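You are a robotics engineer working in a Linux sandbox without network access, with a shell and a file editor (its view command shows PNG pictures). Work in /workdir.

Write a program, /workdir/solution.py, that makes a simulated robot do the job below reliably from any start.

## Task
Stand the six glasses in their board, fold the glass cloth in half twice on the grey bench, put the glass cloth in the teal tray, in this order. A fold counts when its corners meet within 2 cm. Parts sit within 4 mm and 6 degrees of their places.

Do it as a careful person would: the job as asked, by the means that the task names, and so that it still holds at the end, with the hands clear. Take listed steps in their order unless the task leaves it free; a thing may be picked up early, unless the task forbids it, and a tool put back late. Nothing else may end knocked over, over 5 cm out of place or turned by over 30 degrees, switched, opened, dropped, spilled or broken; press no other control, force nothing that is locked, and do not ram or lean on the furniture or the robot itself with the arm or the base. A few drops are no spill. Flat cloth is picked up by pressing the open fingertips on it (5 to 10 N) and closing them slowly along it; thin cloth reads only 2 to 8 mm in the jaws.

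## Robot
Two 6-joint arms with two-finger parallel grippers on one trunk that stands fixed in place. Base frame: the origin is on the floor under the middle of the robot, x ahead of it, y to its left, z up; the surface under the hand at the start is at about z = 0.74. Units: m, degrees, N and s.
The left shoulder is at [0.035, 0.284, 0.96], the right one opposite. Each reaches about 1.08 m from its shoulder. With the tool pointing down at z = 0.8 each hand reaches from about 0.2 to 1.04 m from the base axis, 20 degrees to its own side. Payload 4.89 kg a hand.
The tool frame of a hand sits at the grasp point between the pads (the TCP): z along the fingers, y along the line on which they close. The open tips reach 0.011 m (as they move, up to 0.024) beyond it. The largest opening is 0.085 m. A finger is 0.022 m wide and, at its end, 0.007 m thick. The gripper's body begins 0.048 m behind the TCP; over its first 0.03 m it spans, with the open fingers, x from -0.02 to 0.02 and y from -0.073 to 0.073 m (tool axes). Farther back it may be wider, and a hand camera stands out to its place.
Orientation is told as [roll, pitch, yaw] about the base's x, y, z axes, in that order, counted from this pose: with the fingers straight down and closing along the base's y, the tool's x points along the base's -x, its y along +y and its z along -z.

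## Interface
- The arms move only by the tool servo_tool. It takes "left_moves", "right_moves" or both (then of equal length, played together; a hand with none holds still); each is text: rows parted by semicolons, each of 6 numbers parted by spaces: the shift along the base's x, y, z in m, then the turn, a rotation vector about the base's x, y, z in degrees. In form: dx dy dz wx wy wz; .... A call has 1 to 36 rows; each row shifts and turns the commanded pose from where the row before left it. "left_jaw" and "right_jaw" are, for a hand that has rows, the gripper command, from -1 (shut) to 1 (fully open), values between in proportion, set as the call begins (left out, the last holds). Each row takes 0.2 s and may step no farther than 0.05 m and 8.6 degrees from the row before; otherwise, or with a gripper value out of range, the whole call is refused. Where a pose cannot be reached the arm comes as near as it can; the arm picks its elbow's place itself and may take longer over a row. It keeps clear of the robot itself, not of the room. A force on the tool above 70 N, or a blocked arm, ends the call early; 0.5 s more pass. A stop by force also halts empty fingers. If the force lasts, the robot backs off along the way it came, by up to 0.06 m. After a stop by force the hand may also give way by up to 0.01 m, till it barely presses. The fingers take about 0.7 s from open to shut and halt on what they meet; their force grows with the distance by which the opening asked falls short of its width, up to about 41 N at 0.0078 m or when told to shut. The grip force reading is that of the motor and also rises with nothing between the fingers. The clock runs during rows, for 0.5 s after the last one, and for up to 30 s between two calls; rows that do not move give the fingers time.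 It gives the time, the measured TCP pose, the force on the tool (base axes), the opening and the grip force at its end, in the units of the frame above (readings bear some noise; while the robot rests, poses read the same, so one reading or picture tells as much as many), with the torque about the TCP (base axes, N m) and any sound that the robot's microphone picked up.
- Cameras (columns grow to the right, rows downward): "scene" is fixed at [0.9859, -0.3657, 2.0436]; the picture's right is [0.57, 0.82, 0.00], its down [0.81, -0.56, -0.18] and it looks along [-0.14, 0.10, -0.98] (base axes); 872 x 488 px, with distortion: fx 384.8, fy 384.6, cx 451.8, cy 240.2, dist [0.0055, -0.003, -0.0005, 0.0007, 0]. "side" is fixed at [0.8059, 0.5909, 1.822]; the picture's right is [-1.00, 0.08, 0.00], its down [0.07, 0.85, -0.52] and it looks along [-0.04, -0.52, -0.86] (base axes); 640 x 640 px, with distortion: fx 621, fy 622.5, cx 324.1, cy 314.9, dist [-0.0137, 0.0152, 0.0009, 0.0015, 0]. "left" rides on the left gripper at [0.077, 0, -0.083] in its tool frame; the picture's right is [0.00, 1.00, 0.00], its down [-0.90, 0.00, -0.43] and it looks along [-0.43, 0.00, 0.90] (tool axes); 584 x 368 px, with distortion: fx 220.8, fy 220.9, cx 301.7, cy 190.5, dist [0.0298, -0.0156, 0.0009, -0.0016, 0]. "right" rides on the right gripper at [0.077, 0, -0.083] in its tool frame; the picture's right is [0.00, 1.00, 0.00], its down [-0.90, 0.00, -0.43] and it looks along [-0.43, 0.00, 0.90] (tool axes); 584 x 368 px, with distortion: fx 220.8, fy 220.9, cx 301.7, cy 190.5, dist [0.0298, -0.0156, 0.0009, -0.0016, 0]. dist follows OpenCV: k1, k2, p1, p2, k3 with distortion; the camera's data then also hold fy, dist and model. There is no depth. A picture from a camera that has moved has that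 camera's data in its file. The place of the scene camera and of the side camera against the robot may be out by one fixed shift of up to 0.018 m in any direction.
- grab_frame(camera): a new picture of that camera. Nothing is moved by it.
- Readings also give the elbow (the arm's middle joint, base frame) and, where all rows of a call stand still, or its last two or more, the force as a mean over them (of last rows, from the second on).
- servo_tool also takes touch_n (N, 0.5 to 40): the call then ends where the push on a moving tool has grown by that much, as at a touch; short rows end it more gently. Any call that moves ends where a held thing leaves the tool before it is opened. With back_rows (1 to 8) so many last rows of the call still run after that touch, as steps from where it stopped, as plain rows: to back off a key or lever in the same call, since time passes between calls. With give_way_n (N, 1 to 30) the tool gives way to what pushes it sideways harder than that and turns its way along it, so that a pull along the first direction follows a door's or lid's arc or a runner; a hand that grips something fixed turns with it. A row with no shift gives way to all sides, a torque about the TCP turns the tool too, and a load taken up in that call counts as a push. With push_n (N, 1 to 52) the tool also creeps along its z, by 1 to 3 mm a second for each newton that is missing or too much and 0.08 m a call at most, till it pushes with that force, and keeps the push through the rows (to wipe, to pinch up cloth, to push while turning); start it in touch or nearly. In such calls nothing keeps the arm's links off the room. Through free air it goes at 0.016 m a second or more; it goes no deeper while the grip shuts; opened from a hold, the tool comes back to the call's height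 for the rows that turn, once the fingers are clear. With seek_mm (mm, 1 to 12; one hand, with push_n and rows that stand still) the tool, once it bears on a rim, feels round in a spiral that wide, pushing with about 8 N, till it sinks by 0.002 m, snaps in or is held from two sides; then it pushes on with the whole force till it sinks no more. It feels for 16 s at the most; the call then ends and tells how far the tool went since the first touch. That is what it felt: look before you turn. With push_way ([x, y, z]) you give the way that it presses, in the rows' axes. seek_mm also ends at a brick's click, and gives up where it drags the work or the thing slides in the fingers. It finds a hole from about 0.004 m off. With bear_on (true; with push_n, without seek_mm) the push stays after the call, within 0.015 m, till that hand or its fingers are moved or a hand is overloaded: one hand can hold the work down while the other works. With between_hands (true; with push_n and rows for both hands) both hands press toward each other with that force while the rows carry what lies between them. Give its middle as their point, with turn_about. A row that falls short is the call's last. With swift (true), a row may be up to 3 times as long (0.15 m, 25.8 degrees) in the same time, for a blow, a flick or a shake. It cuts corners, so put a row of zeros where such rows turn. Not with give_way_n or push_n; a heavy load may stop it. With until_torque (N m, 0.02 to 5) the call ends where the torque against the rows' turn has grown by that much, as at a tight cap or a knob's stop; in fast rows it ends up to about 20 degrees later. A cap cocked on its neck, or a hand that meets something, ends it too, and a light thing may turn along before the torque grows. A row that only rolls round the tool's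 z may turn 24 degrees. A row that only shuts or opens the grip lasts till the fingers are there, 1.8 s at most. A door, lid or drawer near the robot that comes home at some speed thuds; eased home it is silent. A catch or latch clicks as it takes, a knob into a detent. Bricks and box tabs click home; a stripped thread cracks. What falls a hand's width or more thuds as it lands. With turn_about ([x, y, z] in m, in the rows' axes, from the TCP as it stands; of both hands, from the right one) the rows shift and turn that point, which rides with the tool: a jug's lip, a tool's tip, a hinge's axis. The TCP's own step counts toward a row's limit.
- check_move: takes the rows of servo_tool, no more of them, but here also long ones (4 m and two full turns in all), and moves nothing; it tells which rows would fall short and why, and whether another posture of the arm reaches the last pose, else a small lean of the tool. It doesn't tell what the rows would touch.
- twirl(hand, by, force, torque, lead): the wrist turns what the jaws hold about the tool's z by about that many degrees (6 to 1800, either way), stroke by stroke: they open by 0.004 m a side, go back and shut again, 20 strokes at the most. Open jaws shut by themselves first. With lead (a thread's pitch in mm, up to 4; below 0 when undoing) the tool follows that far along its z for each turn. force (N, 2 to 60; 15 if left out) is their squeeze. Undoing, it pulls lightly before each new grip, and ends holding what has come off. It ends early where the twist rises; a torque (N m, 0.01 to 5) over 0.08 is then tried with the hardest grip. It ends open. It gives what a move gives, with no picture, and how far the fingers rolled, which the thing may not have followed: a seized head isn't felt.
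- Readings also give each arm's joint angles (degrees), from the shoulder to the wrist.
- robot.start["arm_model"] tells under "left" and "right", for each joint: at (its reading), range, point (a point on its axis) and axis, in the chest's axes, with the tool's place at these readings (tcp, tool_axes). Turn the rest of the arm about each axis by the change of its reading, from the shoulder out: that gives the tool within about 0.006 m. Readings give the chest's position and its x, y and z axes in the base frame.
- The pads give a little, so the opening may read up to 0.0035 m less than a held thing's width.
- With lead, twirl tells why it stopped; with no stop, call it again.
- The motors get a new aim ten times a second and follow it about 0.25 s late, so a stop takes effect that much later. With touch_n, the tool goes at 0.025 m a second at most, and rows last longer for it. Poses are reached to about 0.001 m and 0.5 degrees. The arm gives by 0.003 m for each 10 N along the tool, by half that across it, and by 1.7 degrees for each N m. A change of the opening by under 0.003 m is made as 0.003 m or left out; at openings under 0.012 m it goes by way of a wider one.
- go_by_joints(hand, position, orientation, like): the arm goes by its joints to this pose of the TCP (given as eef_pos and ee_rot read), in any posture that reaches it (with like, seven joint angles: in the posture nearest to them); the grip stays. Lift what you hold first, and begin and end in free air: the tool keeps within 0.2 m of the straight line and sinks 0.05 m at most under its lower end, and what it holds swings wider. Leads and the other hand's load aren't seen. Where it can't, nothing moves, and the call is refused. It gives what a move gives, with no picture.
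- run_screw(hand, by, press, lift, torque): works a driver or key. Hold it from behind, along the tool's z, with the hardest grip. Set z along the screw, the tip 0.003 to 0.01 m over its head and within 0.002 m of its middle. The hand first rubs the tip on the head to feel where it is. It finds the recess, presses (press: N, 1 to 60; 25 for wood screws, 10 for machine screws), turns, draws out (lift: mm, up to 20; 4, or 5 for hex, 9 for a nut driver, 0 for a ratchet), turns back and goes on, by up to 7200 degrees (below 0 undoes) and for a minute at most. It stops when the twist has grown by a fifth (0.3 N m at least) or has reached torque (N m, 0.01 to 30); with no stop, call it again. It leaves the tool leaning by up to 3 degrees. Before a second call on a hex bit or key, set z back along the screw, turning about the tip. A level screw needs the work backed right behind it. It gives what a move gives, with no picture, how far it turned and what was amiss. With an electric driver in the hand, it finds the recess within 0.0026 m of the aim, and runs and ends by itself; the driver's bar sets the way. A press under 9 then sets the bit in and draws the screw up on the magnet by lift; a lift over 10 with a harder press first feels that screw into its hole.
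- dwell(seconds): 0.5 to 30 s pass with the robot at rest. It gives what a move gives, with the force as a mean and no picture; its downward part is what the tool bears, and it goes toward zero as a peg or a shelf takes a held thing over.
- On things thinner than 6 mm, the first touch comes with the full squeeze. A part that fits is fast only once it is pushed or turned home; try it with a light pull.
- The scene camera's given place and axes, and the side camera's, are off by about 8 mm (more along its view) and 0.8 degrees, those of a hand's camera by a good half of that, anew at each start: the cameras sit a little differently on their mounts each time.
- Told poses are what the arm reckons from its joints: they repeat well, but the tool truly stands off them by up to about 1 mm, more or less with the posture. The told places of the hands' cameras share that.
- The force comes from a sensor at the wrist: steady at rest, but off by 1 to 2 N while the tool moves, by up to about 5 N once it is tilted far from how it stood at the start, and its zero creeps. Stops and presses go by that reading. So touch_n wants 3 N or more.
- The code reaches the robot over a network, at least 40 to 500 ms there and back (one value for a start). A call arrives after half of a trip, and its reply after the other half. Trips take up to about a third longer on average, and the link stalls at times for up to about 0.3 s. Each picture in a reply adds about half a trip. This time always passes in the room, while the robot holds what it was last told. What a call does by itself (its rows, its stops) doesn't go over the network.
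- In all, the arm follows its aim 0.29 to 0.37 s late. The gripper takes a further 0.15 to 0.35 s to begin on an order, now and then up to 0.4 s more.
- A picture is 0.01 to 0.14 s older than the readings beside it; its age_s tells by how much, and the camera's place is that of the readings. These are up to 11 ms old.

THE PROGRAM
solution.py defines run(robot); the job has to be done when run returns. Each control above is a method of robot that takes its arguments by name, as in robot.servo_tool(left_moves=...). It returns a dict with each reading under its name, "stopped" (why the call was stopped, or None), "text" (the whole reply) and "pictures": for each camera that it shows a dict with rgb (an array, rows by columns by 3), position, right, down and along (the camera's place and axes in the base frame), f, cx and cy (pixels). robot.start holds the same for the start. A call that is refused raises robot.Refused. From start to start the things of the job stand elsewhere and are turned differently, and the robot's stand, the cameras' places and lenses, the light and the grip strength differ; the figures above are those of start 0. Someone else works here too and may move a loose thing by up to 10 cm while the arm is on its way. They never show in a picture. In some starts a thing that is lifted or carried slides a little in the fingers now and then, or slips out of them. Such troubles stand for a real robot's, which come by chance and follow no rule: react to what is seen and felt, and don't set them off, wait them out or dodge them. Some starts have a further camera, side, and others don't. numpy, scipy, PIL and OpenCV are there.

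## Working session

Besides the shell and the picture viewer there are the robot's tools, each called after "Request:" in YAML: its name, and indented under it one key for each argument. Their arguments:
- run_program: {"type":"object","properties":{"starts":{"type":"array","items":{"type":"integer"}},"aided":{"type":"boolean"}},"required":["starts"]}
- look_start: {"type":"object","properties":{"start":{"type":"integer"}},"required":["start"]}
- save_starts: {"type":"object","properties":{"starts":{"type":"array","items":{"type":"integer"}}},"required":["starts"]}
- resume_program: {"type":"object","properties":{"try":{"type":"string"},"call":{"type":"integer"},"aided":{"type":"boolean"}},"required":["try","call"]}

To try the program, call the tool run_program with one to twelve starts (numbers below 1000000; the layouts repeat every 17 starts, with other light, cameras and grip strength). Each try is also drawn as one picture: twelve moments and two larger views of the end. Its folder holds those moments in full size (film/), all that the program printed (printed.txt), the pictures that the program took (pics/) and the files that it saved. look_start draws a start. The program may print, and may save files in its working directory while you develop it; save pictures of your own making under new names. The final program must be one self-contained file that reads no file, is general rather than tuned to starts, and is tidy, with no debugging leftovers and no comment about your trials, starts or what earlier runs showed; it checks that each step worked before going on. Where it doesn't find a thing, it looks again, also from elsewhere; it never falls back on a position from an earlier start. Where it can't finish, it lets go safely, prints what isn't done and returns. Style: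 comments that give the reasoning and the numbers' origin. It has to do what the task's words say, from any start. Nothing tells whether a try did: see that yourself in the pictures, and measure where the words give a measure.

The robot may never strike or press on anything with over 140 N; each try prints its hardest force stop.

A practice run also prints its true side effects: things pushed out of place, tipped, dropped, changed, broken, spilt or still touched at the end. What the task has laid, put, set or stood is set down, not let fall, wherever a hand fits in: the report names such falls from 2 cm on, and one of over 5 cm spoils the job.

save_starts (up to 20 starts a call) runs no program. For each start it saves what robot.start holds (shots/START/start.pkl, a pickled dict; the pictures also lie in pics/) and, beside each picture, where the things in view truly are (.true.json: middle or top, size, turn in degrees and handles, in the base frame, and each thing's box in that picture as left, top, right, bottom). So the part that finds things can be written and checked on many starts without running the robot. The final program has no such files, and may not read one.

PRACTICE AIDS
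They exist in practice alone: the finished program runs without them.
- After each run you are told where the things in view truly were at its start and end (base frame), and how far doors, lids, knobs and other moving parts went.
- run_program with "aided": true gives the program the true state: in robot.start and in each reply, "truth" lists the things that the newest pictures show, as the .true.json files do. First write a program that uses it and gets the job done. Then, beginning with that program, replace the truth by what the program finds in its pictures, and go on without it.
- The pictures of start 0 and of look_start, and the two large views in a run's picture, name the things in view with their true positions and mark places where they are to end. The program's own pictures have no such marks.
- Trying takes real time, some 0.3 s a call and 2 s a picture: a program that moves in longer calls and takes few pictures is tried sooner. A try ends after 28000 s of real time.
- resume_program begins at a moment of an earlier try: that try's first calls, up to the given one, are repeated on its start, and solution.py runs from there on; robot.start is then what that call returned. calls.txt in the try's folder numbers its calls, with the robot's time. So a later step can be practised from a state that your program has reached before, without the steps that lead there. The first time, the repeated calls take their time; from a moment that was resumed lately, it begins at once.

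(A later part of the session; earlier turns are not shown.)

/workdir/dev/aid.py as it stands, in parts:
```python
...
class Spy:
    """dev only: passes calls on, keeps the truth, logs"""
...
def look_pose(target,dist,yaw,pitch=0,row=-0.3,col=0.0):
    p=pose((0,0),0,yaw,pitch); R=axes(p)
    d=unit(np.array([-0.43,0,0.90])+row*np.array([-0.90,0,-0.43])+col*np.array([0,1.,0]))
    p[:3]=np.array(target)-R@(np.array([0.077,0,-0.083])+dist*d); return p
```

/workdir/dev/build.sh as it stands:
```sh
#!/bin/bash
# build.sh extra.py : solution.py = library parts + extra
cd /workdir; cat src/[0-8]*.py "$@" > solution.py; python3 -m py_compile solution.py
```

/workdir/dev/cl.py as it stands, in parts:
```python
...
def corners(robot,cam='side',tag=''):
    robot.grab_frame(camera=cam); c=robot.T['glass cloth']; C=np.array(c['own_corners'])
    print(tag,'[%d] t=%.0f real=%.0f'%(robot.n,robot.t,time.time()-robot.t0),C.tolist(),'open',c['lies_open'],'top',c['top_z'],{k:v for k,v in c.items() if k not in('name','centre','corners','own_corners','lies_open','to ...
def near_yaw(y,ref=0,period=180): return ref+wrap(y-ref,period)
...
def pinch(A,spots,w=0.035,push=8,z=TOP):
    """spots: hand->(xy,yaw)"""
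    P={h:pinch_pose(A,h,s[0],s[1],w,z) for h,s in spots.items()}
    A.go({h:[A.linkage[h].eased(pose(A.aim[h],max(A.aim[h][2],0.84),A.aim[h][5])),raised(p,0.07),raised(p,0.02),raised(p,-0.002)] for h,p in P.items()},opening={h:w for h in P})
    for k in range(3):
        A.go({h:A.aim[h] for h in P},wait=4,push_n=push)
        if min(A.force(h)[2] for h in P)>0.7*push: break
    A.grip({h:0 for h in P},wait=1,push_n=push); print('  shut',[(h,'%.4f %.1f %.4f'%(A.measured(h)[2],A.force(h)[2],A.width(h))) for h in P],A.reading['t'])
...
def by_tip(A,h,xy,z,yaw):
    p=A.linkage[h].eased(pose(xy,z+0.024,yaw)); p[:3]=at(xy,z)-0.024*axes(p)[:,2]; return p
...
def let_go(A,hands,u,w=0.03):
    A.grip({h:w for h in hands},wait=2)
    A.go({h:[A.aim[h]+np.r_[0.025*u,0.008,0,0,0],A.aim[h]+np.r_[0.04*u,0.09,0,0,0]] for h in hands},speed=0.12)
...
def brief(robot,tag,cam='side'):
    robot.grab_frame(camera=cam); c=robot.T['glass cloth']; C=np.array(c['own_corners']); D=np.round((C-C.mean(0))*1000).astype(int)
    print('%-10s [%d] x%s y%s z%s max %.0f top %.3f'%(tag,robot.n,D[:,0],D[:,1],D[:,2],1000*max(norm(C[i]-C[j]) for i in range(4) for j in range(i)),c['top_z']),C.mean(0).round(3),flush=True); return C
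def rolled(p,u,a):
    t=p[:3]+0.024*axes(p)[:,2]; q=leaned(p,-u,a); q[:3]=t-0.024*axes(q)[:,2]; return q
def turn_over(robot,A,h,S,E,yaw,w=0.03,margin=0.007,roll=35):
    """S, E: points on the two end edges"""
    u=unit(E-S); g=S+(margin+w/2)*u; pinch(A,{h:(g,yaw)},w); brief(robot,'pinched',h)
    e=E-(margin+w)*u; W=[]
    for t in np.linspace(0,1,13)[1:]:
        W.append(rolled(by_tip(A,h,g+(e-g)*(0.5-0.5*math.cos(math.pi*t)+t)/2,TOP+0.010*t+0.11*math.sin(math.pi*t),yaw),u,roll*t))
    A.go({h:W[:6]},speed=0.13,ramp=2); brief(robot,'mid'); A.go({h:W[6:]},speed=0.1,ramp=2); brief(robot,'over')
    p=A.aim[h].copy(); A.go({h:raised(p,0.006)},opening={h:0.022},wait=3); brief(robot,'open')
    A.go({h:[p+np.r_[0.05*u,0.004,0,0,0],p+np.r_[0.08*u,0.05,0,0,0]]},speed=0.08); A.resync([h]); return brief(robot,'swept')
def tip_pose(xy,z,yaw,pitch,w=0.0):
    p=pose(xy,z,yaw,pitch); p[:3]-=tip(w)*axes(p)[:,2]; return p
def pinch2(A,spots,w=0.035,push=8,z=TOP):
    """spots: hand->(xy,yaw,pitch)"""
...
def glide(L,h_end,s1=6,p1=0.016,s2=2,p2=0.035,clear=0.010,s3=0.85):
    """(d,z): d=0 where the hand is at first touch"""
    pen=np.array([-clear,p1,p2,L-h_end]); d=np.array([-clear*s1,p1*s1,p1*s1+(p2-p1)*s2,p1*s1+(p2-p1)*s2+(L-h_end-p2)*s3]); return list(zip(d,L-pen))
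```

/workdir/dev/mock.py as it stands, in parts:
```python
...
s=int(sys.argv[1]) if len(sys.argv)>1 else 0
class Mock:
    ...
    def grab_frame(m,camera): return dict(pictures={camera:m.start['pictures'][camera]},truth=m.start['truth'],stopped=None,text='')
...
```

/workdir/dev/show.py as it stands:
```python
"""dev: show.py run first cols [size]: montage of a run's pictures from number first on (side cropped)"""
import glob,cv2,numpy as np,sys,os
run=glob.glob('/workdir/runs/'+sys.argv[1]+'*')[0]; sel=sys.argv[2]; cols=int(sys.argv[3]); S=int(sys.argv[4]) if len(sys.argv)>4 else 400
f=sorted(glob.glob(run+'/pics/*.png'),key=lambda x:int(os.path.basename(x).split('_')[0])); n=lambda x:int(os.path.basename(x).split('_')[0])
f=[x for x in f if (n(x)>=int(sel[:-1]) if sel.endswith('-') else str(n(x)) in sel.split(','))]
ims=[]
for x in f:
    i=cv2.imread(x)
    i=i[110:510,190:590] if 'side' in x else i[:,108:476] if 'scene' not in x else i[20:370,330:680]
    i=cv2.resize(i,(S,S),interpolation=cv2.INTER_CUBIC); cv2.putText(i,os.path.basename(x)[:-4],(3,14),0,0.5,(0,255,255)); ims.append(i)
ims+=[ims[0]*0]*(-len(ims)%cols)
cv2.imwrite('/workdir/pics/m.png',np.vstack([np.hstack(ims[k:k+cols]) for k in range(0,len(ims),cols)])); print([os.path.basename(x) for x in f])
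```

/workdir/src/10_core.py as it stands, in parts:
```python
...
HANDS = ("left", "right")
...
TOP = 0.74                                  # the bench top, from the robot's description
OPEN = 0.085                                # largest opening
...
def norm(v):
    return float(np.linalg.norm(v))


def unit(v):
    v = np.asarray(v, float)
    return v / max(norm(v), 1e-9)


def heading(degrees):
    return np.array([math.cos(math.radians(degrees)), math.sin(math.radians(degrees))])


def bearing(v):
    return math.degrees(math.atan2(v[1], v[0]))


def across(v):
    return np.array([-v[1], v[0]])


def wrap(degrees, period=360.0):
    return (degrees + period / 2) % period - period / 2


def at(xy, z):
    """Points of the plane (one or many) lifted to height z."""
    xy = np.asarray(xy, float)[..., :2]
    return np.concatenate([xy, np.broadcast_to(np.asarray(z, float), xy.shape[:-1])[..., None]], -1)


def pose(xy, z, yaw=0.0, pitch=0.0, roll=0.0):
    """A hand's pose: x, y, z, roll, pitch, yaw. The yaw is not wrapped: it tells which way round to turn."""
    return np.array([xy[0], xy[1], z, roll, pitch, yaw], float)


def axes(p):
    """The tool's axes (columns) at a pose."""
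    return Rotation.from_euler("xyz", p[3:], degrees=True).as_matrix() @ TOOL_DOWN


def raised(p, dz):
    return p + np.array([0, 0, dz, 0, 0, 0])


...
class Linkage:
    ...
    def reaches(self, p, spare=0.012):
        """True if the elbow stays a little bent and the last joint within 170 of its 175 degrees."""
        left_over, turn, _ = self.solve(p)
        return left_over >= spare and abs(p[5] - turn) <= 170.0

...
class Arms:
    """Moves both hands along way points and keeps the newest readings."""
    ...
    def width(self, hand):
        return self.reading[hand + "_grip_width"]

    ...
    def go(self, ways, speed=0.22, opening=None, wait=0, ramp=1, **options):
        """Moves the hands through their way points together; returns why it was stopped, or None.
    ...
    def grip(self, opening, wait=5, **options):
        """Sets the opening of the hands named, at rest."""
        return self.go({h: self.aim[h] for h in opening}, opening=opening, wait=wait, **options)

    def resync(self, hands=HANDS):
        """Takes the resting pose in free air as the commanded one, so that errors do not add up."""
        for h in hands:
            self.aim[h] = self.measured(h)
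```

Request:
resume_program:
  try: "024_start0"
  call: 145
  aided: true

```text
start 0: the program ran to its end; ended at 261 s after 7 calls; force stops 0; side effects: none; picture: runs/028_start0/film.png
truly, at the start (base frame, m): tasting board middle [0.894, 0.167, 0.75], turned -154.0 degrees; tasting glass middle [0.617, -0.039, 0.77], turned -131.0 degrees; tasting glass middle [0.7, 0.235, 0.77], turned 172.0 degrees; tasting glass middle [0.541, 0.29, 0.77], turned -137.0 degrees; tasting glass middle [0.581, 0.105, 0.77], turned -35.0 degrees; tasting glass middle [0.691, 0.316, 0.77], turned -8.0 degrees; tasting glass middle [0.746, -0.007, 0.77], turned -59.0 degrees; glass cloth middle [0.657, -0.157, 0.761], its own corners [[0.655, -0.058, 0.755], [0.741, -0.105, 0.742], [0.697, -0.145, 0.794], [0.507, -0.246, 0.744]], 26% lying open; grey bench top [0.83, -0.15, 0.74], turned -90.0 degrees; linen tray top [0.722, -0.43, 0.744], turned -93.0 degrees; teal tray middle [0.722, -0.43, 0.752], turned -93.0 degrees
truly, at the end (base frame, m): tasting board middle [0.894, 0.167, 0.75], turned -154.0 degrees; tasting glass middle [0.851, 0.11, 0.776], turned -131.0 degrees; tasting glass middle [0.966, 0.164, 0.776], turned 170.0 degrees; tasting glass middle [0.823, 0.167, 0.776], turned -137.0 degrees; tasting glass middle [0.88, 0.194, 0.776], turned -35.0 degrees; tasting glass middle [0.909, 0.137, 0.776], turned -8.0 degrees; tasting glass middle [0.937, 0.223, 0.776], turned -59.0 degrees; glass cloth middle [0.638, 0.031, 0.745], its own corners [[0.702, -0.061, 0.741], [0.687, -0.08, 0.741], [0.693, -0.086, 0.747], [0.701, -0.084, 0.747]], 26% lying open; grey bench top [0.83, -0.15, 0.74], turned -90.0 degrees; linen tray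 top [0.722, -0.43, 0.744], turned -93.0 degrees
-38
-38
-30
```

```bash
cd /workdir && python3 - <<'EOF'
import glob,cv2,numpy as np
fs=sorted(glob.glob('runs/028_start0/pics/*right.png'))[-3:]
ims=[cv2.resize(cv2.imread(f)[120:290,0:584],None,fx=2.2,fy=2.2,interpolation=cv2.INTER_CUBIC) for f in fs]
cv2.imwrite('pics/m.png',np.clip(np.vstack(ims)*1.3,0,255).astype(np.uint8))
EOF
```

```text
(no output)
```

View /workdir/pics/m.png

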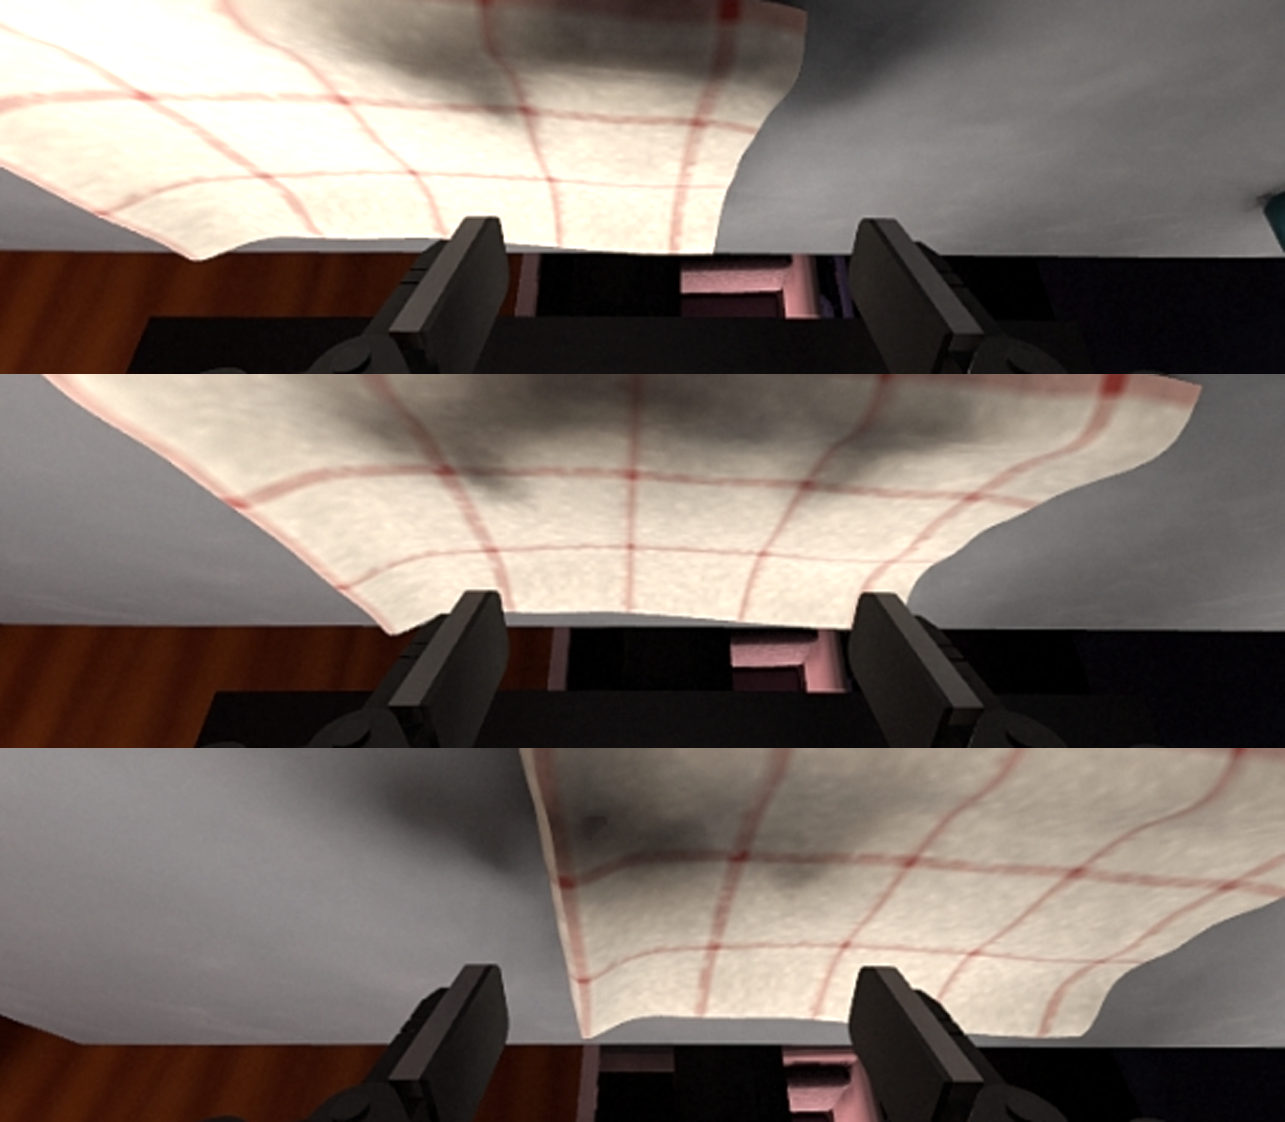

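```bash
cd /workdir && python3 - <<'EOF'
import glob,cv2,numpy as np
fs=sorted(glob.glob('runs/028_start0/pics/*right.png'))[-3:]
ims=[cv2.resize(cv2.imread(f)[70:150,0:584],None,fx=2.2,fy=2.2,interpolation=cv2.INTER_CUBIC) for f in fs]
cv2.imwrite('pics/m.png',np.clip(np.vstack(ims)*1.2,0,255).astype(np.uint8))
EOF
```

```text
(no output)
```

View /workdir/pics/m.png

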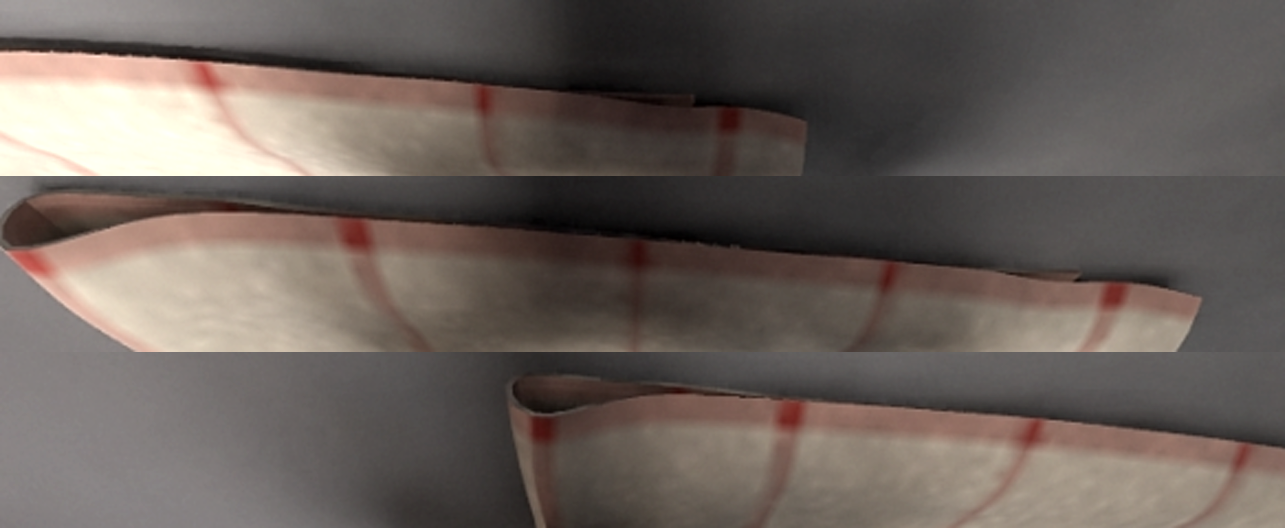

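```bash
cd /workdir && cat >> dev/cl.py <<'EOF'
def lay_rolled(robot,A,h,O,u,y,a,L,tag,sp=0.12,release=True,**kw):
    W=[rolled(by_tip(A,h,O+d*u,TOP+z,y),u,a) for d,z in glide(L,0.005+0.009*a/45,**kw)]
    assert all(A.linkage[h].reaches(p) for p in W)
    A.go({h:W[0]},speed=0.12,ramp=3,wait=3); brief(robot,tag+' up')
    A.go({h:W[1:]},speed=sp,ramp=1); brief(robot,tag)
    if release:
        p=A.aim[h].copy(); z=axes(p)[:,2]; A.go({h:raised(p,0.004)},opening={h:0.016},wait=3)
        A.go({h:[p-np.r_[0.04*z,0,0,0],p-np.r_[0.09*z,0,0,0]]},speed=0.1); A.resync([h]); return brief(robot,'free')
EOF
cat > dev/x.py <<'EOF'

def run(robot):
    robot=Spy(robot); A=Arms(robot); h='right'
    lay_rolled(robot,A,h,np.array([0.66,0.10]),heading(-90),A.aim[h][5],45,0.203,'r45',s1=4)
EOF
dev/build.sh dev/aid.py dev/cl.py dev/x.py && python3 dev/mock.py 0 | cut -c1-100 | tail -1
```

```text
free       [7] x[   5   91   47 -143] y[  81   34   -6 -107] z[ -4 -17  35 -15] max 273 top 0.800 [ 
```

Request:
resume_program:
  try: "019_start0"
  call: 137
  aided: true

```text
start 0: the program ran to its end; ended at 250 s after 7 calls; force stops 0; side effects: none; picture: runs/029_start0/film.png
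truly, at the start (base frame, m): tasting board middle [0.894, 0.167, 0.75], turned -154.0 degrees; tasting glass middle [0.617, -0.039, 0.77], turned -131.0 degrees; tasting glass middle [0.7, 0.235, 0.77], turned 172.0 degrees; tasting glass middle [0.541, 0.29, 0.77], turned -137.0 degrees; tasting glass middle [0.581, 0.105, 0.77], turned -35.0 degrees; tasting glass middle [0.691, 0.316, 0.77], turned -8.0 degrees; tasting glass middle [0.746, -0.007, 0.77], turned -59.0 degrees; glass cloth middle [0.657, -0.157, 0.761], its own corners [[0.655, -0.058, 0.755], [0.741, -0.105, 0.742], [0.697, -0.145, 0.794], [0.507, -0.246, 0.744]], 26% lying open; grey bench top [0.83, -0.15, 0.74], turned -90.0 degrees; linen tray top [0.722, -0.43, 0.744], turned -93.0 degrees; teal tray middle [0.722, -0.43, 0.752], turned -93.0 degrees
truly, at the end (base frame, m): tasting board middle [0.894, 0.167, 0.75], turned -154.0 degrees; tasting glass middle [0.851, 0.11, 0.776], turned -131.0 degrees; tasting glass middle [0.966, 0.164, 0.776], turned 170.0 degrees; tasting glass middle [0.823, 0.167, 0.776], turned -137.0 degrees; tasting glass middle [0.88, 0.194, 0.776], turned -35.0 degrees; tasting glass middle [0.909, 0.137, 0.776], turned -8.0 degrees; tasting glass middle [0.937, 0.223, 0.776], turned -59.0 degrees; glass cloth middle [0.671, -0.044, 0.747], its own corners [[0.755, 0.056, 0.743], [0.746, 0.058, 0.744], [0.74, 0.054, 0.741], [0.732, 0.042, 0.741]], 26% lying open; grey bench top [0.83, -0.15, 0.74], turned -90.0 degrees; linen tray top [0.722, -0.43, 0.744], turned -93.0 degrees; teal tray middle [0.722, -0.43, 0.752], turned -93.0 degrees
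r45 up     [2] x[ 5  3 -2 -7] y[ 1  5 -1 -5] z[ 4  1 -2 -4] max 16 top 0.968 [0.734 0.135 0.758]
r45        [4] x[ 11   3  -4 -12] y[  3   5   2 -10] z[ 0  2 -1 -1] max 26 top 0.768 [0.744 0.052 0.742]
free       [7] x[ 12   3  -3 -11] y[  3   5   1 -11] z[ 1  2 -1 -1] max 27 top 0.767 [0.743 0.053 0.742]
```

```bash
cd /workdir && cat > dev/x.py <<'EOF'

def run(robot):
    robot=Spy(robot); A=Arms(robot); C=corners(robot,'scene'); h='right'
    a=unit(C[0,:2]-C[3,:2]); n=across(a)
    A.go({'left':pose((0.5,0.45),1.0,0)})
    turn_over(robot,A,h,C[:2,:2].mean(0)+0.06*n,C[2:,:2].mean(0)+0.06*n,bearing(-n),w=0.035,margin=0.015,roll=45)
    A.go({'right':look_pose((0.66,-0.18,0.74),0.22,0,row=0)},opening={'right':OPEN}); robot.grab_frame(camera='right')
EOF
sed -i "s/brief(robot,'over')/brief(robot,'over',h)/; s/brief(robot,'open')/brief(robot,'open',h)/" dev/cl.py
dev/build.sh dev/aid.py dev/cl.py dev/x.py && python3 dev/mock.py 0 | cut -c1-100 | tail -1
```

```text
swept      [16] x[   5   91   47 -143] y[  81   34   -6 -107] z[ -4 -17  35 -15] max 273 top 0.800 [
```

Request:
resume_program:
  try: "018_start0"
  call: 129
  aided: true

```text
start 0: the program ran to its end; ended at 253 s after 16 calls; force stops 0; side effects: none; picture: runs/030_start0/film.png
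truly, at the start (base frame, m): tasting board middle [0.894, 0.167, 0.75], turned -154.0 degrees; tasting glass middle [0.617, -0.039, 0.77], turned -131.0 degrees; tasting glass middle [0.7, 0.235, 0.77], turned 172.0 degrees; tasting glass middle [0.541, 0.29, 0.77], turned -137.0 degrees; tasting glass middle [0.581, 0.105, 0.77], turned -35.0 degrees; tasting glass middle [0.691, 0.316, 0.77], turned -8.0 degrees; tasting glass middle [0.746, -0.007, 0.77], turned -59.0 degrees; glass cloth middle [0.657, -0.157, 0.761], its own corners [[0.655, -0.058, 0.755], [0.741, -0.105, 0.742], [0.697, -0.145, 0.794], [0.507, -0.246, 0.744]], 26% lying open; grey bench top [0.83, -0.15, 0.74], turned -90.0 degrees; linen tray top [0.722, -0.43, 0.744], turned -93.0 degrees; teal tray middle [0.722, -0.43, 0.752], turned -93.0 degrees
truly, at the end (base frame, m): tasting board middle [0.894, 0.167, 0.75], turned -154.0 degrees; tasting glass middle [0.851, 0.11, 0.776], turned -131.0 degrees; tasting glass middle [0.966, 0.164, 0.776], turned 170.0 degrees; tasting glass middle [0.823, 0.167, 0.776], turned -137.0 degrees; tasting glass middle [0.88, 0.194, 0.776], turned -35.0 degrees; tasting glass middle [0.909, 0.137, 0.776], turned -8.0 degrees; tasting glass middle [0.937, 0.223, 0.776], turned -59.0 degrees; glass cloth middle [0.654, -0.21, 0.746], its own corners [[0.716, -0.284, 0.774], [0.714, -0.266, 0.75], [0.714, -0.317, 0.748], [0.725, -0.316, 0.747]], 25% lying open; grey bench top [0.83, -0.15, 0.74], turned -90.0 degrees; linen tray top [0.732, -0.473, 0.744], turned -88.0 degrees; teal tray middle [0.732, -0.473, 0.752], turned -88.0 degrees
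 [1] t=0 real=2 [[0.722, 0.153, 0.742], [0.717, 0.151, 0.741], [0.711, -0.282, 0.748], [0.721, -0.28, 0.747]] open 0.5 top 0.757 
  shut [('right', '0.7663 7.3 0.0037')] 239.1
pinched    [6] x[ 2 -3 -3  6] y[ 207  198 -204 -202] z[ 2 -2  1  0] max 411 top 0.774 [ 0.718 -0.063  0.747]
mid        [8] x[ 2 -5 -3  7] y[ 112  111 -113 -111] z[ 55  54 -53 -54] max 250 top 0.870 [ 0.717 -0.154  0.801]
over       [10] x[ 1 -7 -3  7] y[ 25  26 -27 -26] z[ 8  6 -6 -7] max 55 top 0.793 [ 0.718 -0.246  0.754]
open       [12] x[ 3 -5 -4  7] y[ 20  27 -24 -23] z[12 -1 -4 -5] max 52 top 0.786 [ 0.719 -0.25   0.752]
swept      [14] x[-1 -3 -3  8] y[ 12  30 -21 -20] z[19 -5 -7 -8] max 51 top 0.779 [ 0.717 -0.296  0.755]
```

```bash
cd /workdir && python3 dev/show.py 030 168- 3 340
```

```text
['170_right.png', '172_side.png', '174_right.png', '176_right.png', '178_side.png', '181_right.png']
```

View /workdir/pics/m.png

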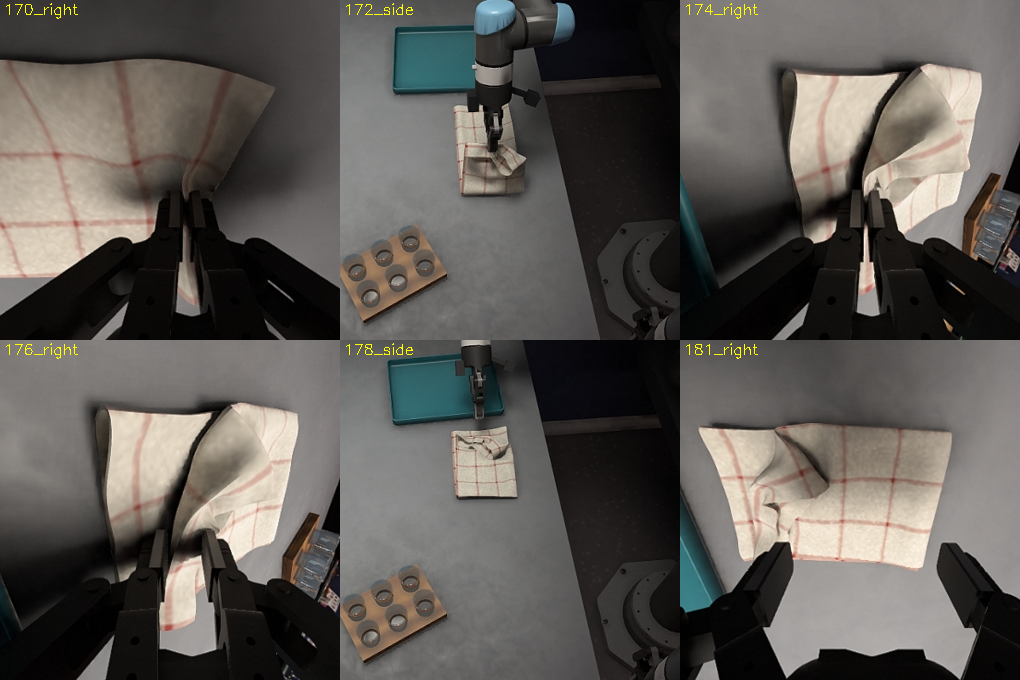

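```bash
cd /workdir && sed -n '/^def run/,/^$/p' runs/018_start0/solution.py; cut -c1-200 runs/018_start0/printed.txt; sed -n 112,131p runs/018_start0/calls.txt | tr '\n' ';'; python3 dev/show.py 018 0- 4 340
```

```text
def run(robot):
    robot=Spy(robot); A=Arms(robot); C=corners(robot,'scene')
    a=unit(C[0,:2]-C[3,:2]); n=across(a); m=(C[0,:2]+C[3,:2])/2+0.147*n; l=norm(C[0,:2]-C[3,:2])/2-0.025; print(m+l*a,m-l*a)
    C=halve(robot,A,{'left':(m+l*a,bearing(-a)),'right':(m-l*a+0.01*a,bearing(a))},0.135,np.array([0.72,-0.06]),heading(180),turn=wrap(180-bearing(n)),tag='fold1',slide=0.055)
    print('gaps',norm(C[0]-C[1]),norm(C[2]-C[3]))
    A.go({'left':look_pose((0.66,0.04,0.74),0.25,-90),'right':look_pose((0.66,-0.16,0.74),0.25,90)},opening={h:OPEN for h in HANDS}); robot.grab_frame(camera='left'); robot.grab_frame(camera='right')
 [1] t=0 real=1 [[0.734, 0.115, 0.741], [0.464, 0.072, 0.726], [0.467, -0.288, 0.756], [0.741, -0.314, 0.747]] open 0.81 top 0.767 
[0.5874 0.0876] [ 0.5936 -0.2914]
  shut [('left', '0.7654 7.8 0.0019'), ('right', '0.7655 6.9 0.0019')] 208.3
fold1 pinched [5] t=208 real=18 [[0.72, 0.118, 0.741], [0.468, 0.077, 0.738], [0.472, -0.294, 0.749], [0.725, -0.314, 0.751]] open 0.75 top 0.767 
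fold1 up [7] t=211 real=31 [[0.586, 0.116, 0.755], [0.585, 0.112, 0.757], [0.576, -0.318, 0.764], [0.618, -0.306, 0.759]] open 0.1 top 0.903 
[0.0019, 0.0019]
fold1 laid [11] t=219 real=81 [[0.721, 0.153, 0.742], [0.716, 0.151, 0.741], [0.71, -0.282, 0.748], [0.72, -0.281, 0.747]] open 0.49 top 0.759 
fold1 free [14] t=222 real=96 [[0.722, 0.153, 0.742], [0.717, 0.151, 0.741], [0.711, -0.282, 0.748], [0.721, -0.28, 0.747]] open 0.5 top 0.757 
gaps 0.005477225575051666 0.010246950765959597
112 197.4 s grab_frame;113 202.0 s servo_tool;114 202.0 s grab_frame;115 202.2 s grab_frame;116 204.4 s servo_tool;117 205.9 s servo_tool;118 208.3 s servo_tool;119 208.3 s grab_frame;120 210.9 s servo_tool;121 211.0 s grab_frame;122 211.1 s grab_frame;123 214.9 s servo_tool;124 218.7 s servo_tool;125 218.8 s grab_frame;126 220.6 s servo_tool;127 222.5 s servo_tool;128 222.6 s grab_frame;129 224.4 s servo_tool;130 224.4 s grab_frame;131 224.6 s grab_frame;['145_side.png', '146_scene.png', '150_left.png', '152_side.png', '153_scene.png', '156_side.png', '160_side.png', '162_left.png', '163_right.png']
```

View /workdir/pics/m.png

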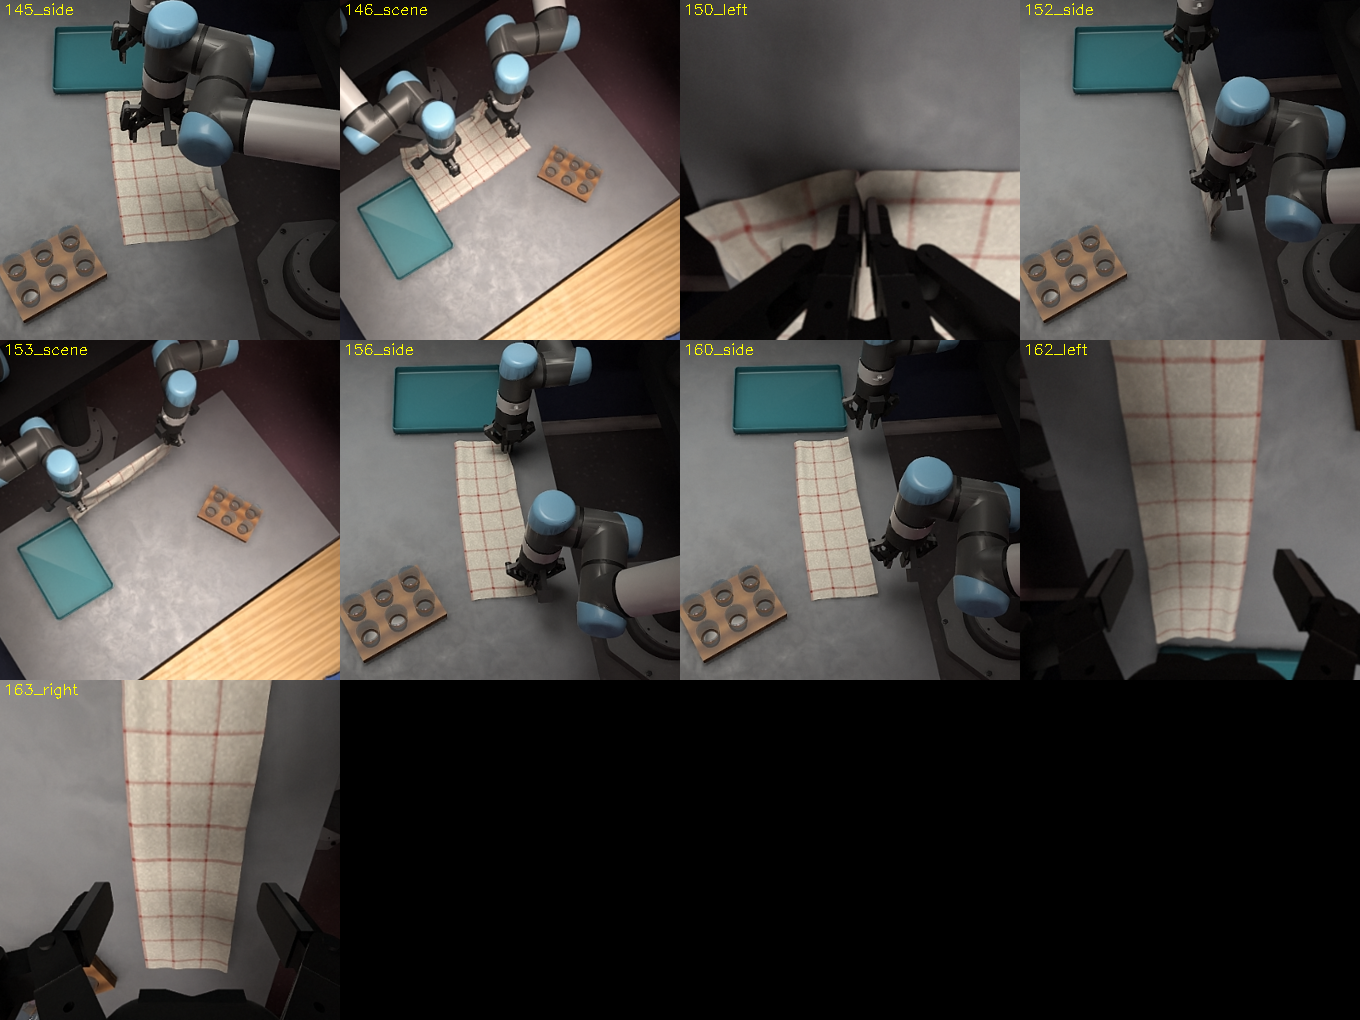

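```bash
cd /workdir && cat >> dev/cl.py <<'EOF'
def halve2(robot,A,S,L,O,u,tag,roll=0,**kw):
    """S: hand->(xy,yaw,pitch)"""
    pinch2(A,S); corners(robot,'side',tag+' pinched')
    assert min(A.width(h) for h in HANDS)>0.001
    A.go({h:raised(A.aim[h],L+0.02) for h in HANDS},speed=0.15,ramp=3,wait=1)
    mid=np.mean([s[0] for s in S.values()],0); n=across(u); offs={h:np.sign((S[h][0]-mid)@n)*(norm(S[h][0]-mid)+0.001) for h in S}
    Y={h:near_yaw(bearing(n),S[h][1]) for h in S}
    W={h:[rolled(tip_pose(O+offs[h]*n+d*u,TOP+0.003+z,Y[h],S[h][2]),u,roll) for d,z in glide(L,0.005+0.009*roll/45,**kw)] for h in HANDS}
    print('reach',[[A.linkage[h].reaches(p) for p in W[h]] for h in HANDS])
    A.go({h:w[0] for h,w in W.items()},speed=0.12,ramp=4,wait=2); corners(robot,'side',tag+' ready')
    A.go({h:w[1:] for h,w in W.items()},speed=0.12,ramp=1)
    let_go(A,HANDS,u,0.024); A.resync(); return corners(robot,'side',tag+' free')
EOF
cat > dev/x.py <<'EOF'

def run(robot):
    robot=Spy(robot); A=Arms(robot); C=corners(robot,'scene')
    a=unit(C[0,:2]-C[3,:2]); n=across(a); m=(C[0,:2]+C[3,:2])/2
    A.go({'left':pose((0.72,0.0),0.92,0),'right':pose((0.5,-0.2),0.92,0,-12)})
    C=halve2(robot,A,{'left':(m+0.028*n,bearing(-n),0),'right':(m+0.225*n,bearing(-n),-12)},0.203,np.array([0.64,-0.12]),heading(90),'f1',s1=3)
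    m=C[:,:2].mean(0); a=heading(90)
    A.go({'left':pose((0.66,0.15),0.92,-90,-12),'right':pose((0.66,-0.15),0.92,90,-12)})
    halve2(robot,A,{'left':(m+0.185*a,-90,-12),'right':(m+0.03*a,90,-12)},0.135,np.array([0.72,0]),heading(180),'f2',s1=3); brief(robot,'end')
EOF
dev/build.sh dev/aid.py dev/cl.py dev/x.py && python3 dev/mock.py 0 | cut -c1-100 | tail -1
```

```text
end        [30] x[   5   91   47 -143] y[  81   34   -6 -107] z[ -4 -17  35 -15] max 273 top 0.800 [
```

Request:
resume_program:
  try: "018_start0"
  call: 114
  aided: true

```text
start 0: the program ran to its end; ended at 253 s after 26 calls; force stops 0; side effects: none; picture: runs/031_start0/film.png
truly, at the start (base frame, m): tasting board middle [0.894, 0.167, 0.75], turned -154.0 degrees; tasting glass middle [0.617, -0.039, 0.77], turned -131.0 degrees; tasting glass middle [0.7, 0.235, 0.77], turned 172.0 degrees; tasting glass middle [0.541, 0.29, 0.77], turned -137.0 degrees; tasting glass middle [0.581, 0.105, 0.77], turned -35.0 degrees; tasting glass middle [0.691, 0.316, 0.77], turned -8.0 degrees; tasting glass middle [0.746, -0.007, 0.77], turned -59.0 degrees; glass cloth middle [0.657, -0.157, 0.761], its own corners [[0.655, -0.058, 0.755], [0.741, -0.105, 0.742], [0.697, -0.145, 0.794], [0.507, -0.246, 0.744]], 26% lying open; grey bench top [0.83, -0.15, 0.74], turned -90.0 degrees; linen tray top [0.722, -0.43, 0.744], turned -93.0 degrees; teal tray middle [0.722, -0.43, 0.752], turned -93.0 degrees
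truly, at the end (base frame, m): tasting board middle [0.894, 0.167, 0.75], turned -154.0 degrees; tasting glass middle [0.851, 0.11, 0.776], turned -131.0 degrees; tasting glass middle [0.966, 0.164, 0.776], turned 170.0 degrees; tasting glass middle [0.823, 0.167, 0.776], turned -137.0 degrees; tasting glass middle [0.88, 0.194, 0.776], turned -35.0 degrees; tasting glass middle [0.909, 0.137, 0.776], turned -8.0 degrees; tasting glass middle [0.937, 0.223, 0.776], turned -59.0 degrees; glass cloth middle [0.598, -0.019, 0.75], its own corners [[0.697, -0.106, 0.741], [0.654, -0.084, 0.742], [0.661, -0.119, 0.746], [0.675, -0.117, 0.746]], 26% lying open; grey bench top [0.83, -0.15, 0.74], turned -90.0 degrees; linen tray top [0.722, -0.43, 0.744], turned -93.0 degrees; teal tray middle [0.722, -0.43, 0.752], turned -93.0 degrees
 [1] t=0 real=2 [[0.734, 0.115, 0.741], [0.464, 0.072, 0.726], [0.467, -0.288, 0.756], [0.741, -0.314, 0.747]] open 0.81 top 0.767 
  at [('left', [0.0, 0.0, -0.003, 0.0, 0.1, -0.135]), ('right', [-0.0, 0.0, -0.002, 0.0, -0.2, -0.035])]
  shut [('left', '0.7654 8.1 0.0019'), ('right', '0.7665 7.4 0.0019')] 211.8
f1 pinched [6] t=212 real=19 [[0.744, 0.099, 0.741], [0.464, 0.08, 0.718], [0.463, -0.295, 0.746], [0.75, -0.296, 0.746]] open 0.82 top 0.761 
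reach [[False, np.True_, np.True_, np.True_], [np.True_, np.True_, np.True_, np.True_]]
f1 ready [9] t=219 real=40 [[0.78, -0.151, 0.753], [0.527, -0.147, 0.758], [0.522, -0.175, 0.758], [0.774, -0.153, 0.754]] open 0.12 top 0.969 
f1 free [13] t=227 real=68 [[0.785, -0.092, 0.741], [0.503, -0.039, 0.741], [0.488, -0.082, 0.742], [0.779, -0.094, 0.749]] open 0.46 top 0.768 
  at [('left', [0.0, -0.0, -0.002, 0.0, 0.1, -0.1]), ('right', [-0.001, -0.0, -0.002, -0.2, 0.0, 0.0])]
  shut [('left', '0.7665 7.6 0.0025'), ('right', '0.7680 8.3 0.0028')] 240.5
f2 pinched [18] t=240 real=101 [[0.776, -0.089, 0.741], [0.512, -0.04, 0.741], [0.504, -0.089, 0.742], [0.764, -0.092, 0.748]] open 0.41 top 0.77 
reach [[np.True_, np.True_, np.True_, np.True_], [np.True_, np.True_, np.True_, np.True_]]
f2 ready [21] t=246 real=130 [[0.73, -0.102, 0.741], [0.73, -0.08, 0.741], [0.736, -0.12, 0.75], [0.758, -0.117, 0.756]] open 0.09 top 0.898 
f2 free [25] t=253 real=155 [[0.697, -0.106, 0.741], [0.654, -0.084, 0.742], [0.661, -0.119, 0.746], [0.675, -0.117, 0.746]] open 0.26 top 0.769 
end        [26] x[ 25 -18 -11   3] y[  1  22 -12 -11] z[-3 -2  2  2] max 48 top 0.769 [ 0.672 -0.106  0.744]
```

```bash
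cd /workdir && python3 dev/show.py 031 147- 3 340
```

```text
['151_side.png', '155_side.png', '160_side.png', '166_side.png', '169_side.png', '173_side.png', '175_side.png']
```

View /workdir/pics/m.png

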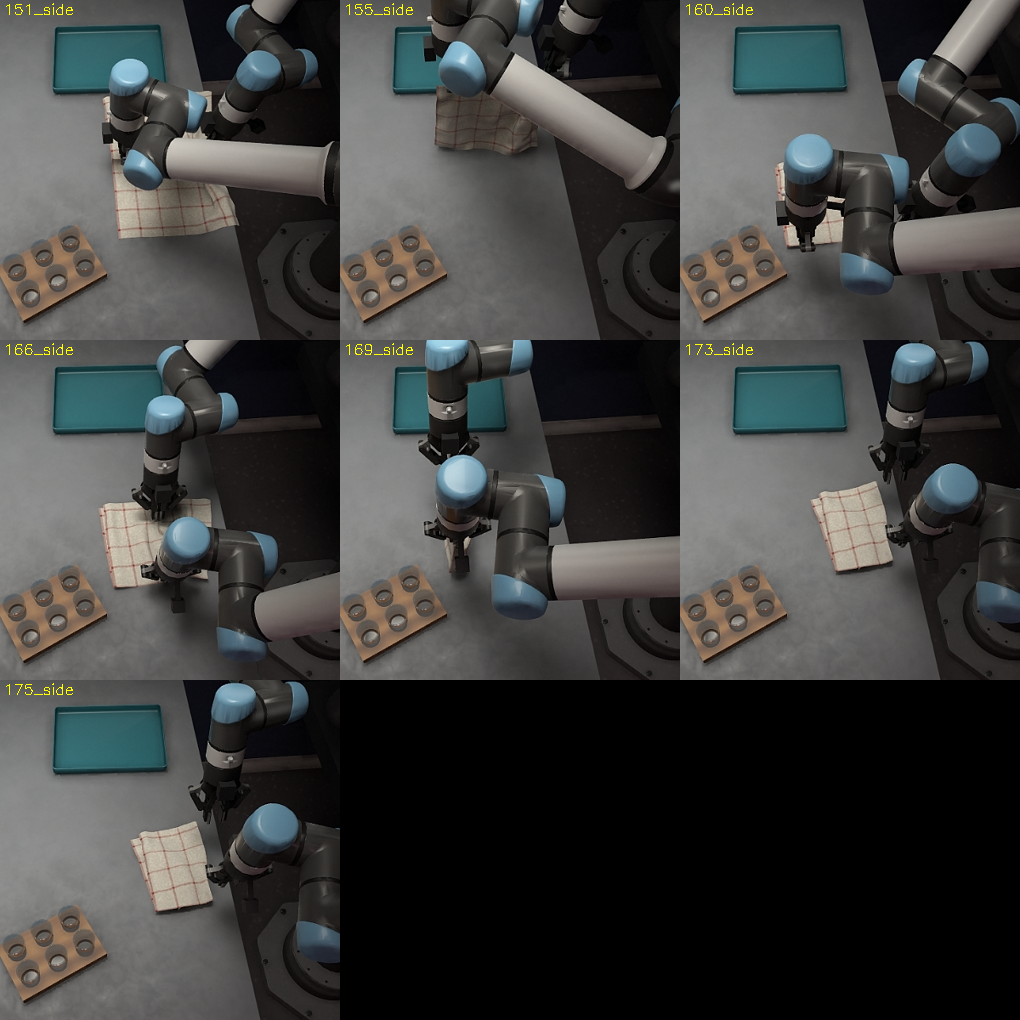

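```bash
cd /workdir && cat > dev/x.py <<'EOF'

def run(robot):
    robot=Spy(robot); A=Arms(robot); A.aim['right'][5]=near_yaw(A.aim['right'][5],180,360)
    far,near='right','left'; PT={far:-8,near:-24}; Y={far:180,near:0}; u=heading(90); O=np.array([0.61,-0.15])
    P=lambda d,z,a:{h:rolled(tip_pose(O+(0.044 if h==far else -0.044)*heading(0)+d*u,TOP+0.004+z,Y[h],PT[h]),u,a) for h in HANDS}
    for kw,a in ((dict(s1=1.5,s2=1.2),0),(dict(s1=3),25),(dict(s1=3),42),(dict(s1=1.5,s2=1.2),42),(dict(s1=3,s2=1.5,s3=1.2),25)):
        pts=glide(0.203,0.005+0.009*a/45,**kw); ok=all(A.linkage[h].reaches(P(*p,a)[h]) for p in pts for h in HANDS)
        if not ok: print('skip',kw,a); continue
        A.go(P(*pts[0],a),speed=0.12,ramp=3,wait=3); brief(robot,'up')
        A.go({h:[P(*p,a)[h] for p in pts[1:]] for h in HANDS},speed=0.12,ramp=1); brief(robot,str(list(kw.values()))+str(a))
        A.go(P(0.06,0.17,a),speed=0.15)
EOF
dev/build.sh dev/aid.py dev/cl.py dev/x.py && python3 dev/mock.py 0 | cut -c1-100 | grep -c skip
```

```text
1
```

Request:
resume_program:
  try: "024_start0"
  call: 140
  aided: true

```text
start 0: the program ran to its end; ended at 281 s after 20 calls; force stops 0; side effects: glass cloth is still touched; picture: runs/032_start0/film.png
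truly, at the start (base frame, m): tasting board middle [0.894, 0.167, 0.75], turned -154.0 degrees; tasting glass middle [0.617, -0.039, 0.77], turned -131.0 degrees; tasting glass middle [0.7, 0.235, 0.77], turned 172.0 degrees; tasting glass middle [0.541, 0.29, 0.77], turned -137.0 degrees; tasting glass middle [0.581, 0.105, 0.77], turned -35.0 degrees; tasting glass middle [0.691, 0.316, 0.77], turned -8.0 degrees; tasting glass middle [0.746, -0.007, 0.77], turned -59.0 degrees; glass cloth middle [0.657, -0.157, 0.761], its own corners [[0.655, -0.058, 0.755], [0.741, -0.105, 0.742], [0.697, -0.145, 0.794], [0.507, -0.246, 0.744]], 26% lying open; grey bench top [0.83, -0.15, 0.74], turned -90.0 degrees; linen tray top [0.722, -0.43, 0.744], turned -93.0 degrees; teal tray middle [0.722, -0.43, 0.752], turned -93.0 degrees
truly, at the end (base frame, m): tasting board middle [0.894, 0.167, 0.75], turned -154.0 degrees; tasting glass middle [0.851, 0.11, 0.776], turned -131.0 degrees; tasting glass middle [0.966, 0.164, 0.776], turned 170.0 degrees; tasting glass middle [0.823, 0.167, 0.776], turned -137.0 degrees; tasting glass middle [0.88, 0.194, 0.776], turned -35.0 degrees; tasting glass middle [0.909, 0.137, 0.776], turned -8.0 degrees; tasting glass middle [0.937, 0.223, 0.776], turned -59.0 degrees; glass cloth middle [0.611, -0.076, 0.823], its own corners [[0.68, -0.075, 0.741], [0.676, -0.086, 0.741], [0.669, -0.092, 0.742], [0.676, -0.088, 0.744]], 9% lying open; grey bench top [0.83, -0.15, 0.74], turned -90.0 degrees; linen tray top [0.722, -0.43, 0.744], turned -93.0 degrees; teal tray middle [0.722, -0.43, 0.752], turned -93.0 degrees
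up         [2] x[ 4 -6 -4  7] y[ 3  9 -2 -9] z[ 0 -2 -2  4] max 23 top 0.974 [ 0.66  -0.168  0.751]
[1.5, 1.2]0 [4] x[ 8 -8 -3  4] y[ 21   2  -8 -13] z[-2 -2  2  3] max 35 top 0.767 [ 0.657 -0.153  0.743]
up         [7] x[  7   3 -11   0] y[ 3  4  0 -8] z[-1 -4 -2  6] max 18 top 0.973 [ 0.666 -0.185  0.752]
[3]25      [9] x[ 5 -2 -8  4] y[12 -2 -7 -2] z[-3 -3  2  4] max 24 top 0.770 [ 0.67  -0.129  0.744]
skip {'s1': 3} 42
up         [12] x[  9   5 -12  -3] y[  7   7   1 -14] z[-1 -4 -1  8] max 26 top 0.969 [ 0.67  -0.168  0.752]
[1.5, 1.2]42 [14] x[ 12   7 -12  -5] y[13 -2 -5 -7] z[-4 -4  3  4] max 30 top 0.775 [ 0.668 -0.156  0.745]
up         [17] x[  7   4 -11  -2] y[ 5  4 -3 -7] z[ 0 -4 -1  7] max 20 top 0.972 [ 0.669 -0.185  0.752]
[3, 1.5, 1.2]25 [19] x[ 4 -1 -7  2] y[10 -1 -7 -1] z[-4 -4  2  5] max 21 top 0.771 [ 0.677 -0.083  0.745]
```

```bash
cd /workdir && cat >> dev/cl.py <<'EOF'
def to_tray(robot,A,spot,lead,inset=0.04,w=0.035):
    """lead: direction from the packet's body to the pinched end; spot"""
    h='right'; t=robot.T['linen tray']; c=np.array(t['top'][:2]); u=heading(near_yaw(t['yaw']+90,0)); y=near_yaw(bearing(lead)+90,0)
    pinch(A,{h:(spot,y)},w,z=TOP+0.004); brief(robot,'pinched',h); L=0.222-inset-w/2
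    A.go({h:[A.aim[h]+np.r_[-0.06*lead,0.10,0,0,0],A.aim[h]+np.r_[-0.10*lead,L+0.06,0,0,0]]},speed=0.15,ramp=3,wait=1); brief(robot,'up')
    y2=y+wrap(bearing(u)-bearing(lead)); side=(spot-robot.mid)@across(lead)
    pts=glide(L,0.008,s1=2.5,s2=1.3); O=c+(0.11-inset-w/2-pts[-1][0])*u+side*across(u)
    W=[by_tip(A,h,O+d*u,TOP+0.004+z,y2) for d,z in pts]
    A.go({h:[raised(W[0],0.04),W[0]]},speed=0.15,ramp=4,wait=2); brief(robot,'ready')
    A.go({h:W[1:]},speed=0.1,ramp=1); brief(robot,'laid')
    A.grip({h:w},wait=3); A.go({h:raised(A.aim[h],0.08)},speed=0.08); A.resync([h]); brief(robot,'free')
    A.go({h:look_pose(at(c,0.745),0.25,near_yaw(bearing(u),0),row=-0.2)},opening={h:OPEN}); robot.grab_frame(camera=h)
EOF
cat > dev/x.py <<'EOF'

def run(robot):
    robot=Spy(robot); A=Arms(robot); A.aim['right'][5]=near_yaw(A.aim['right'][5],180,360); C=corners(robot,'scene')
    robot.mid=np.array(robot.T['glass cloth']['centre'][:2])
    A.go({'left':pose((0.5,0.4),1.0,0),'right':pose((0.66,-0.05),0.9,90)}); A.go({'right':pose((0.66,-0.05),0.9,0)})
    to_tray(robot,A,np.array([0.648,-0.04]),heading(-90))
EOF
dev/build.sh dev/aid.py dev/cl.py dev/x.py && python3 dev/mock.py 0 | cut -c1-100 | tail -1
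```

```text
free       [18] x[   5   91   47 -143] y[  81   34   -6 -107] z[ -4 -17  35 -15] max 273 top 0.800 [
```

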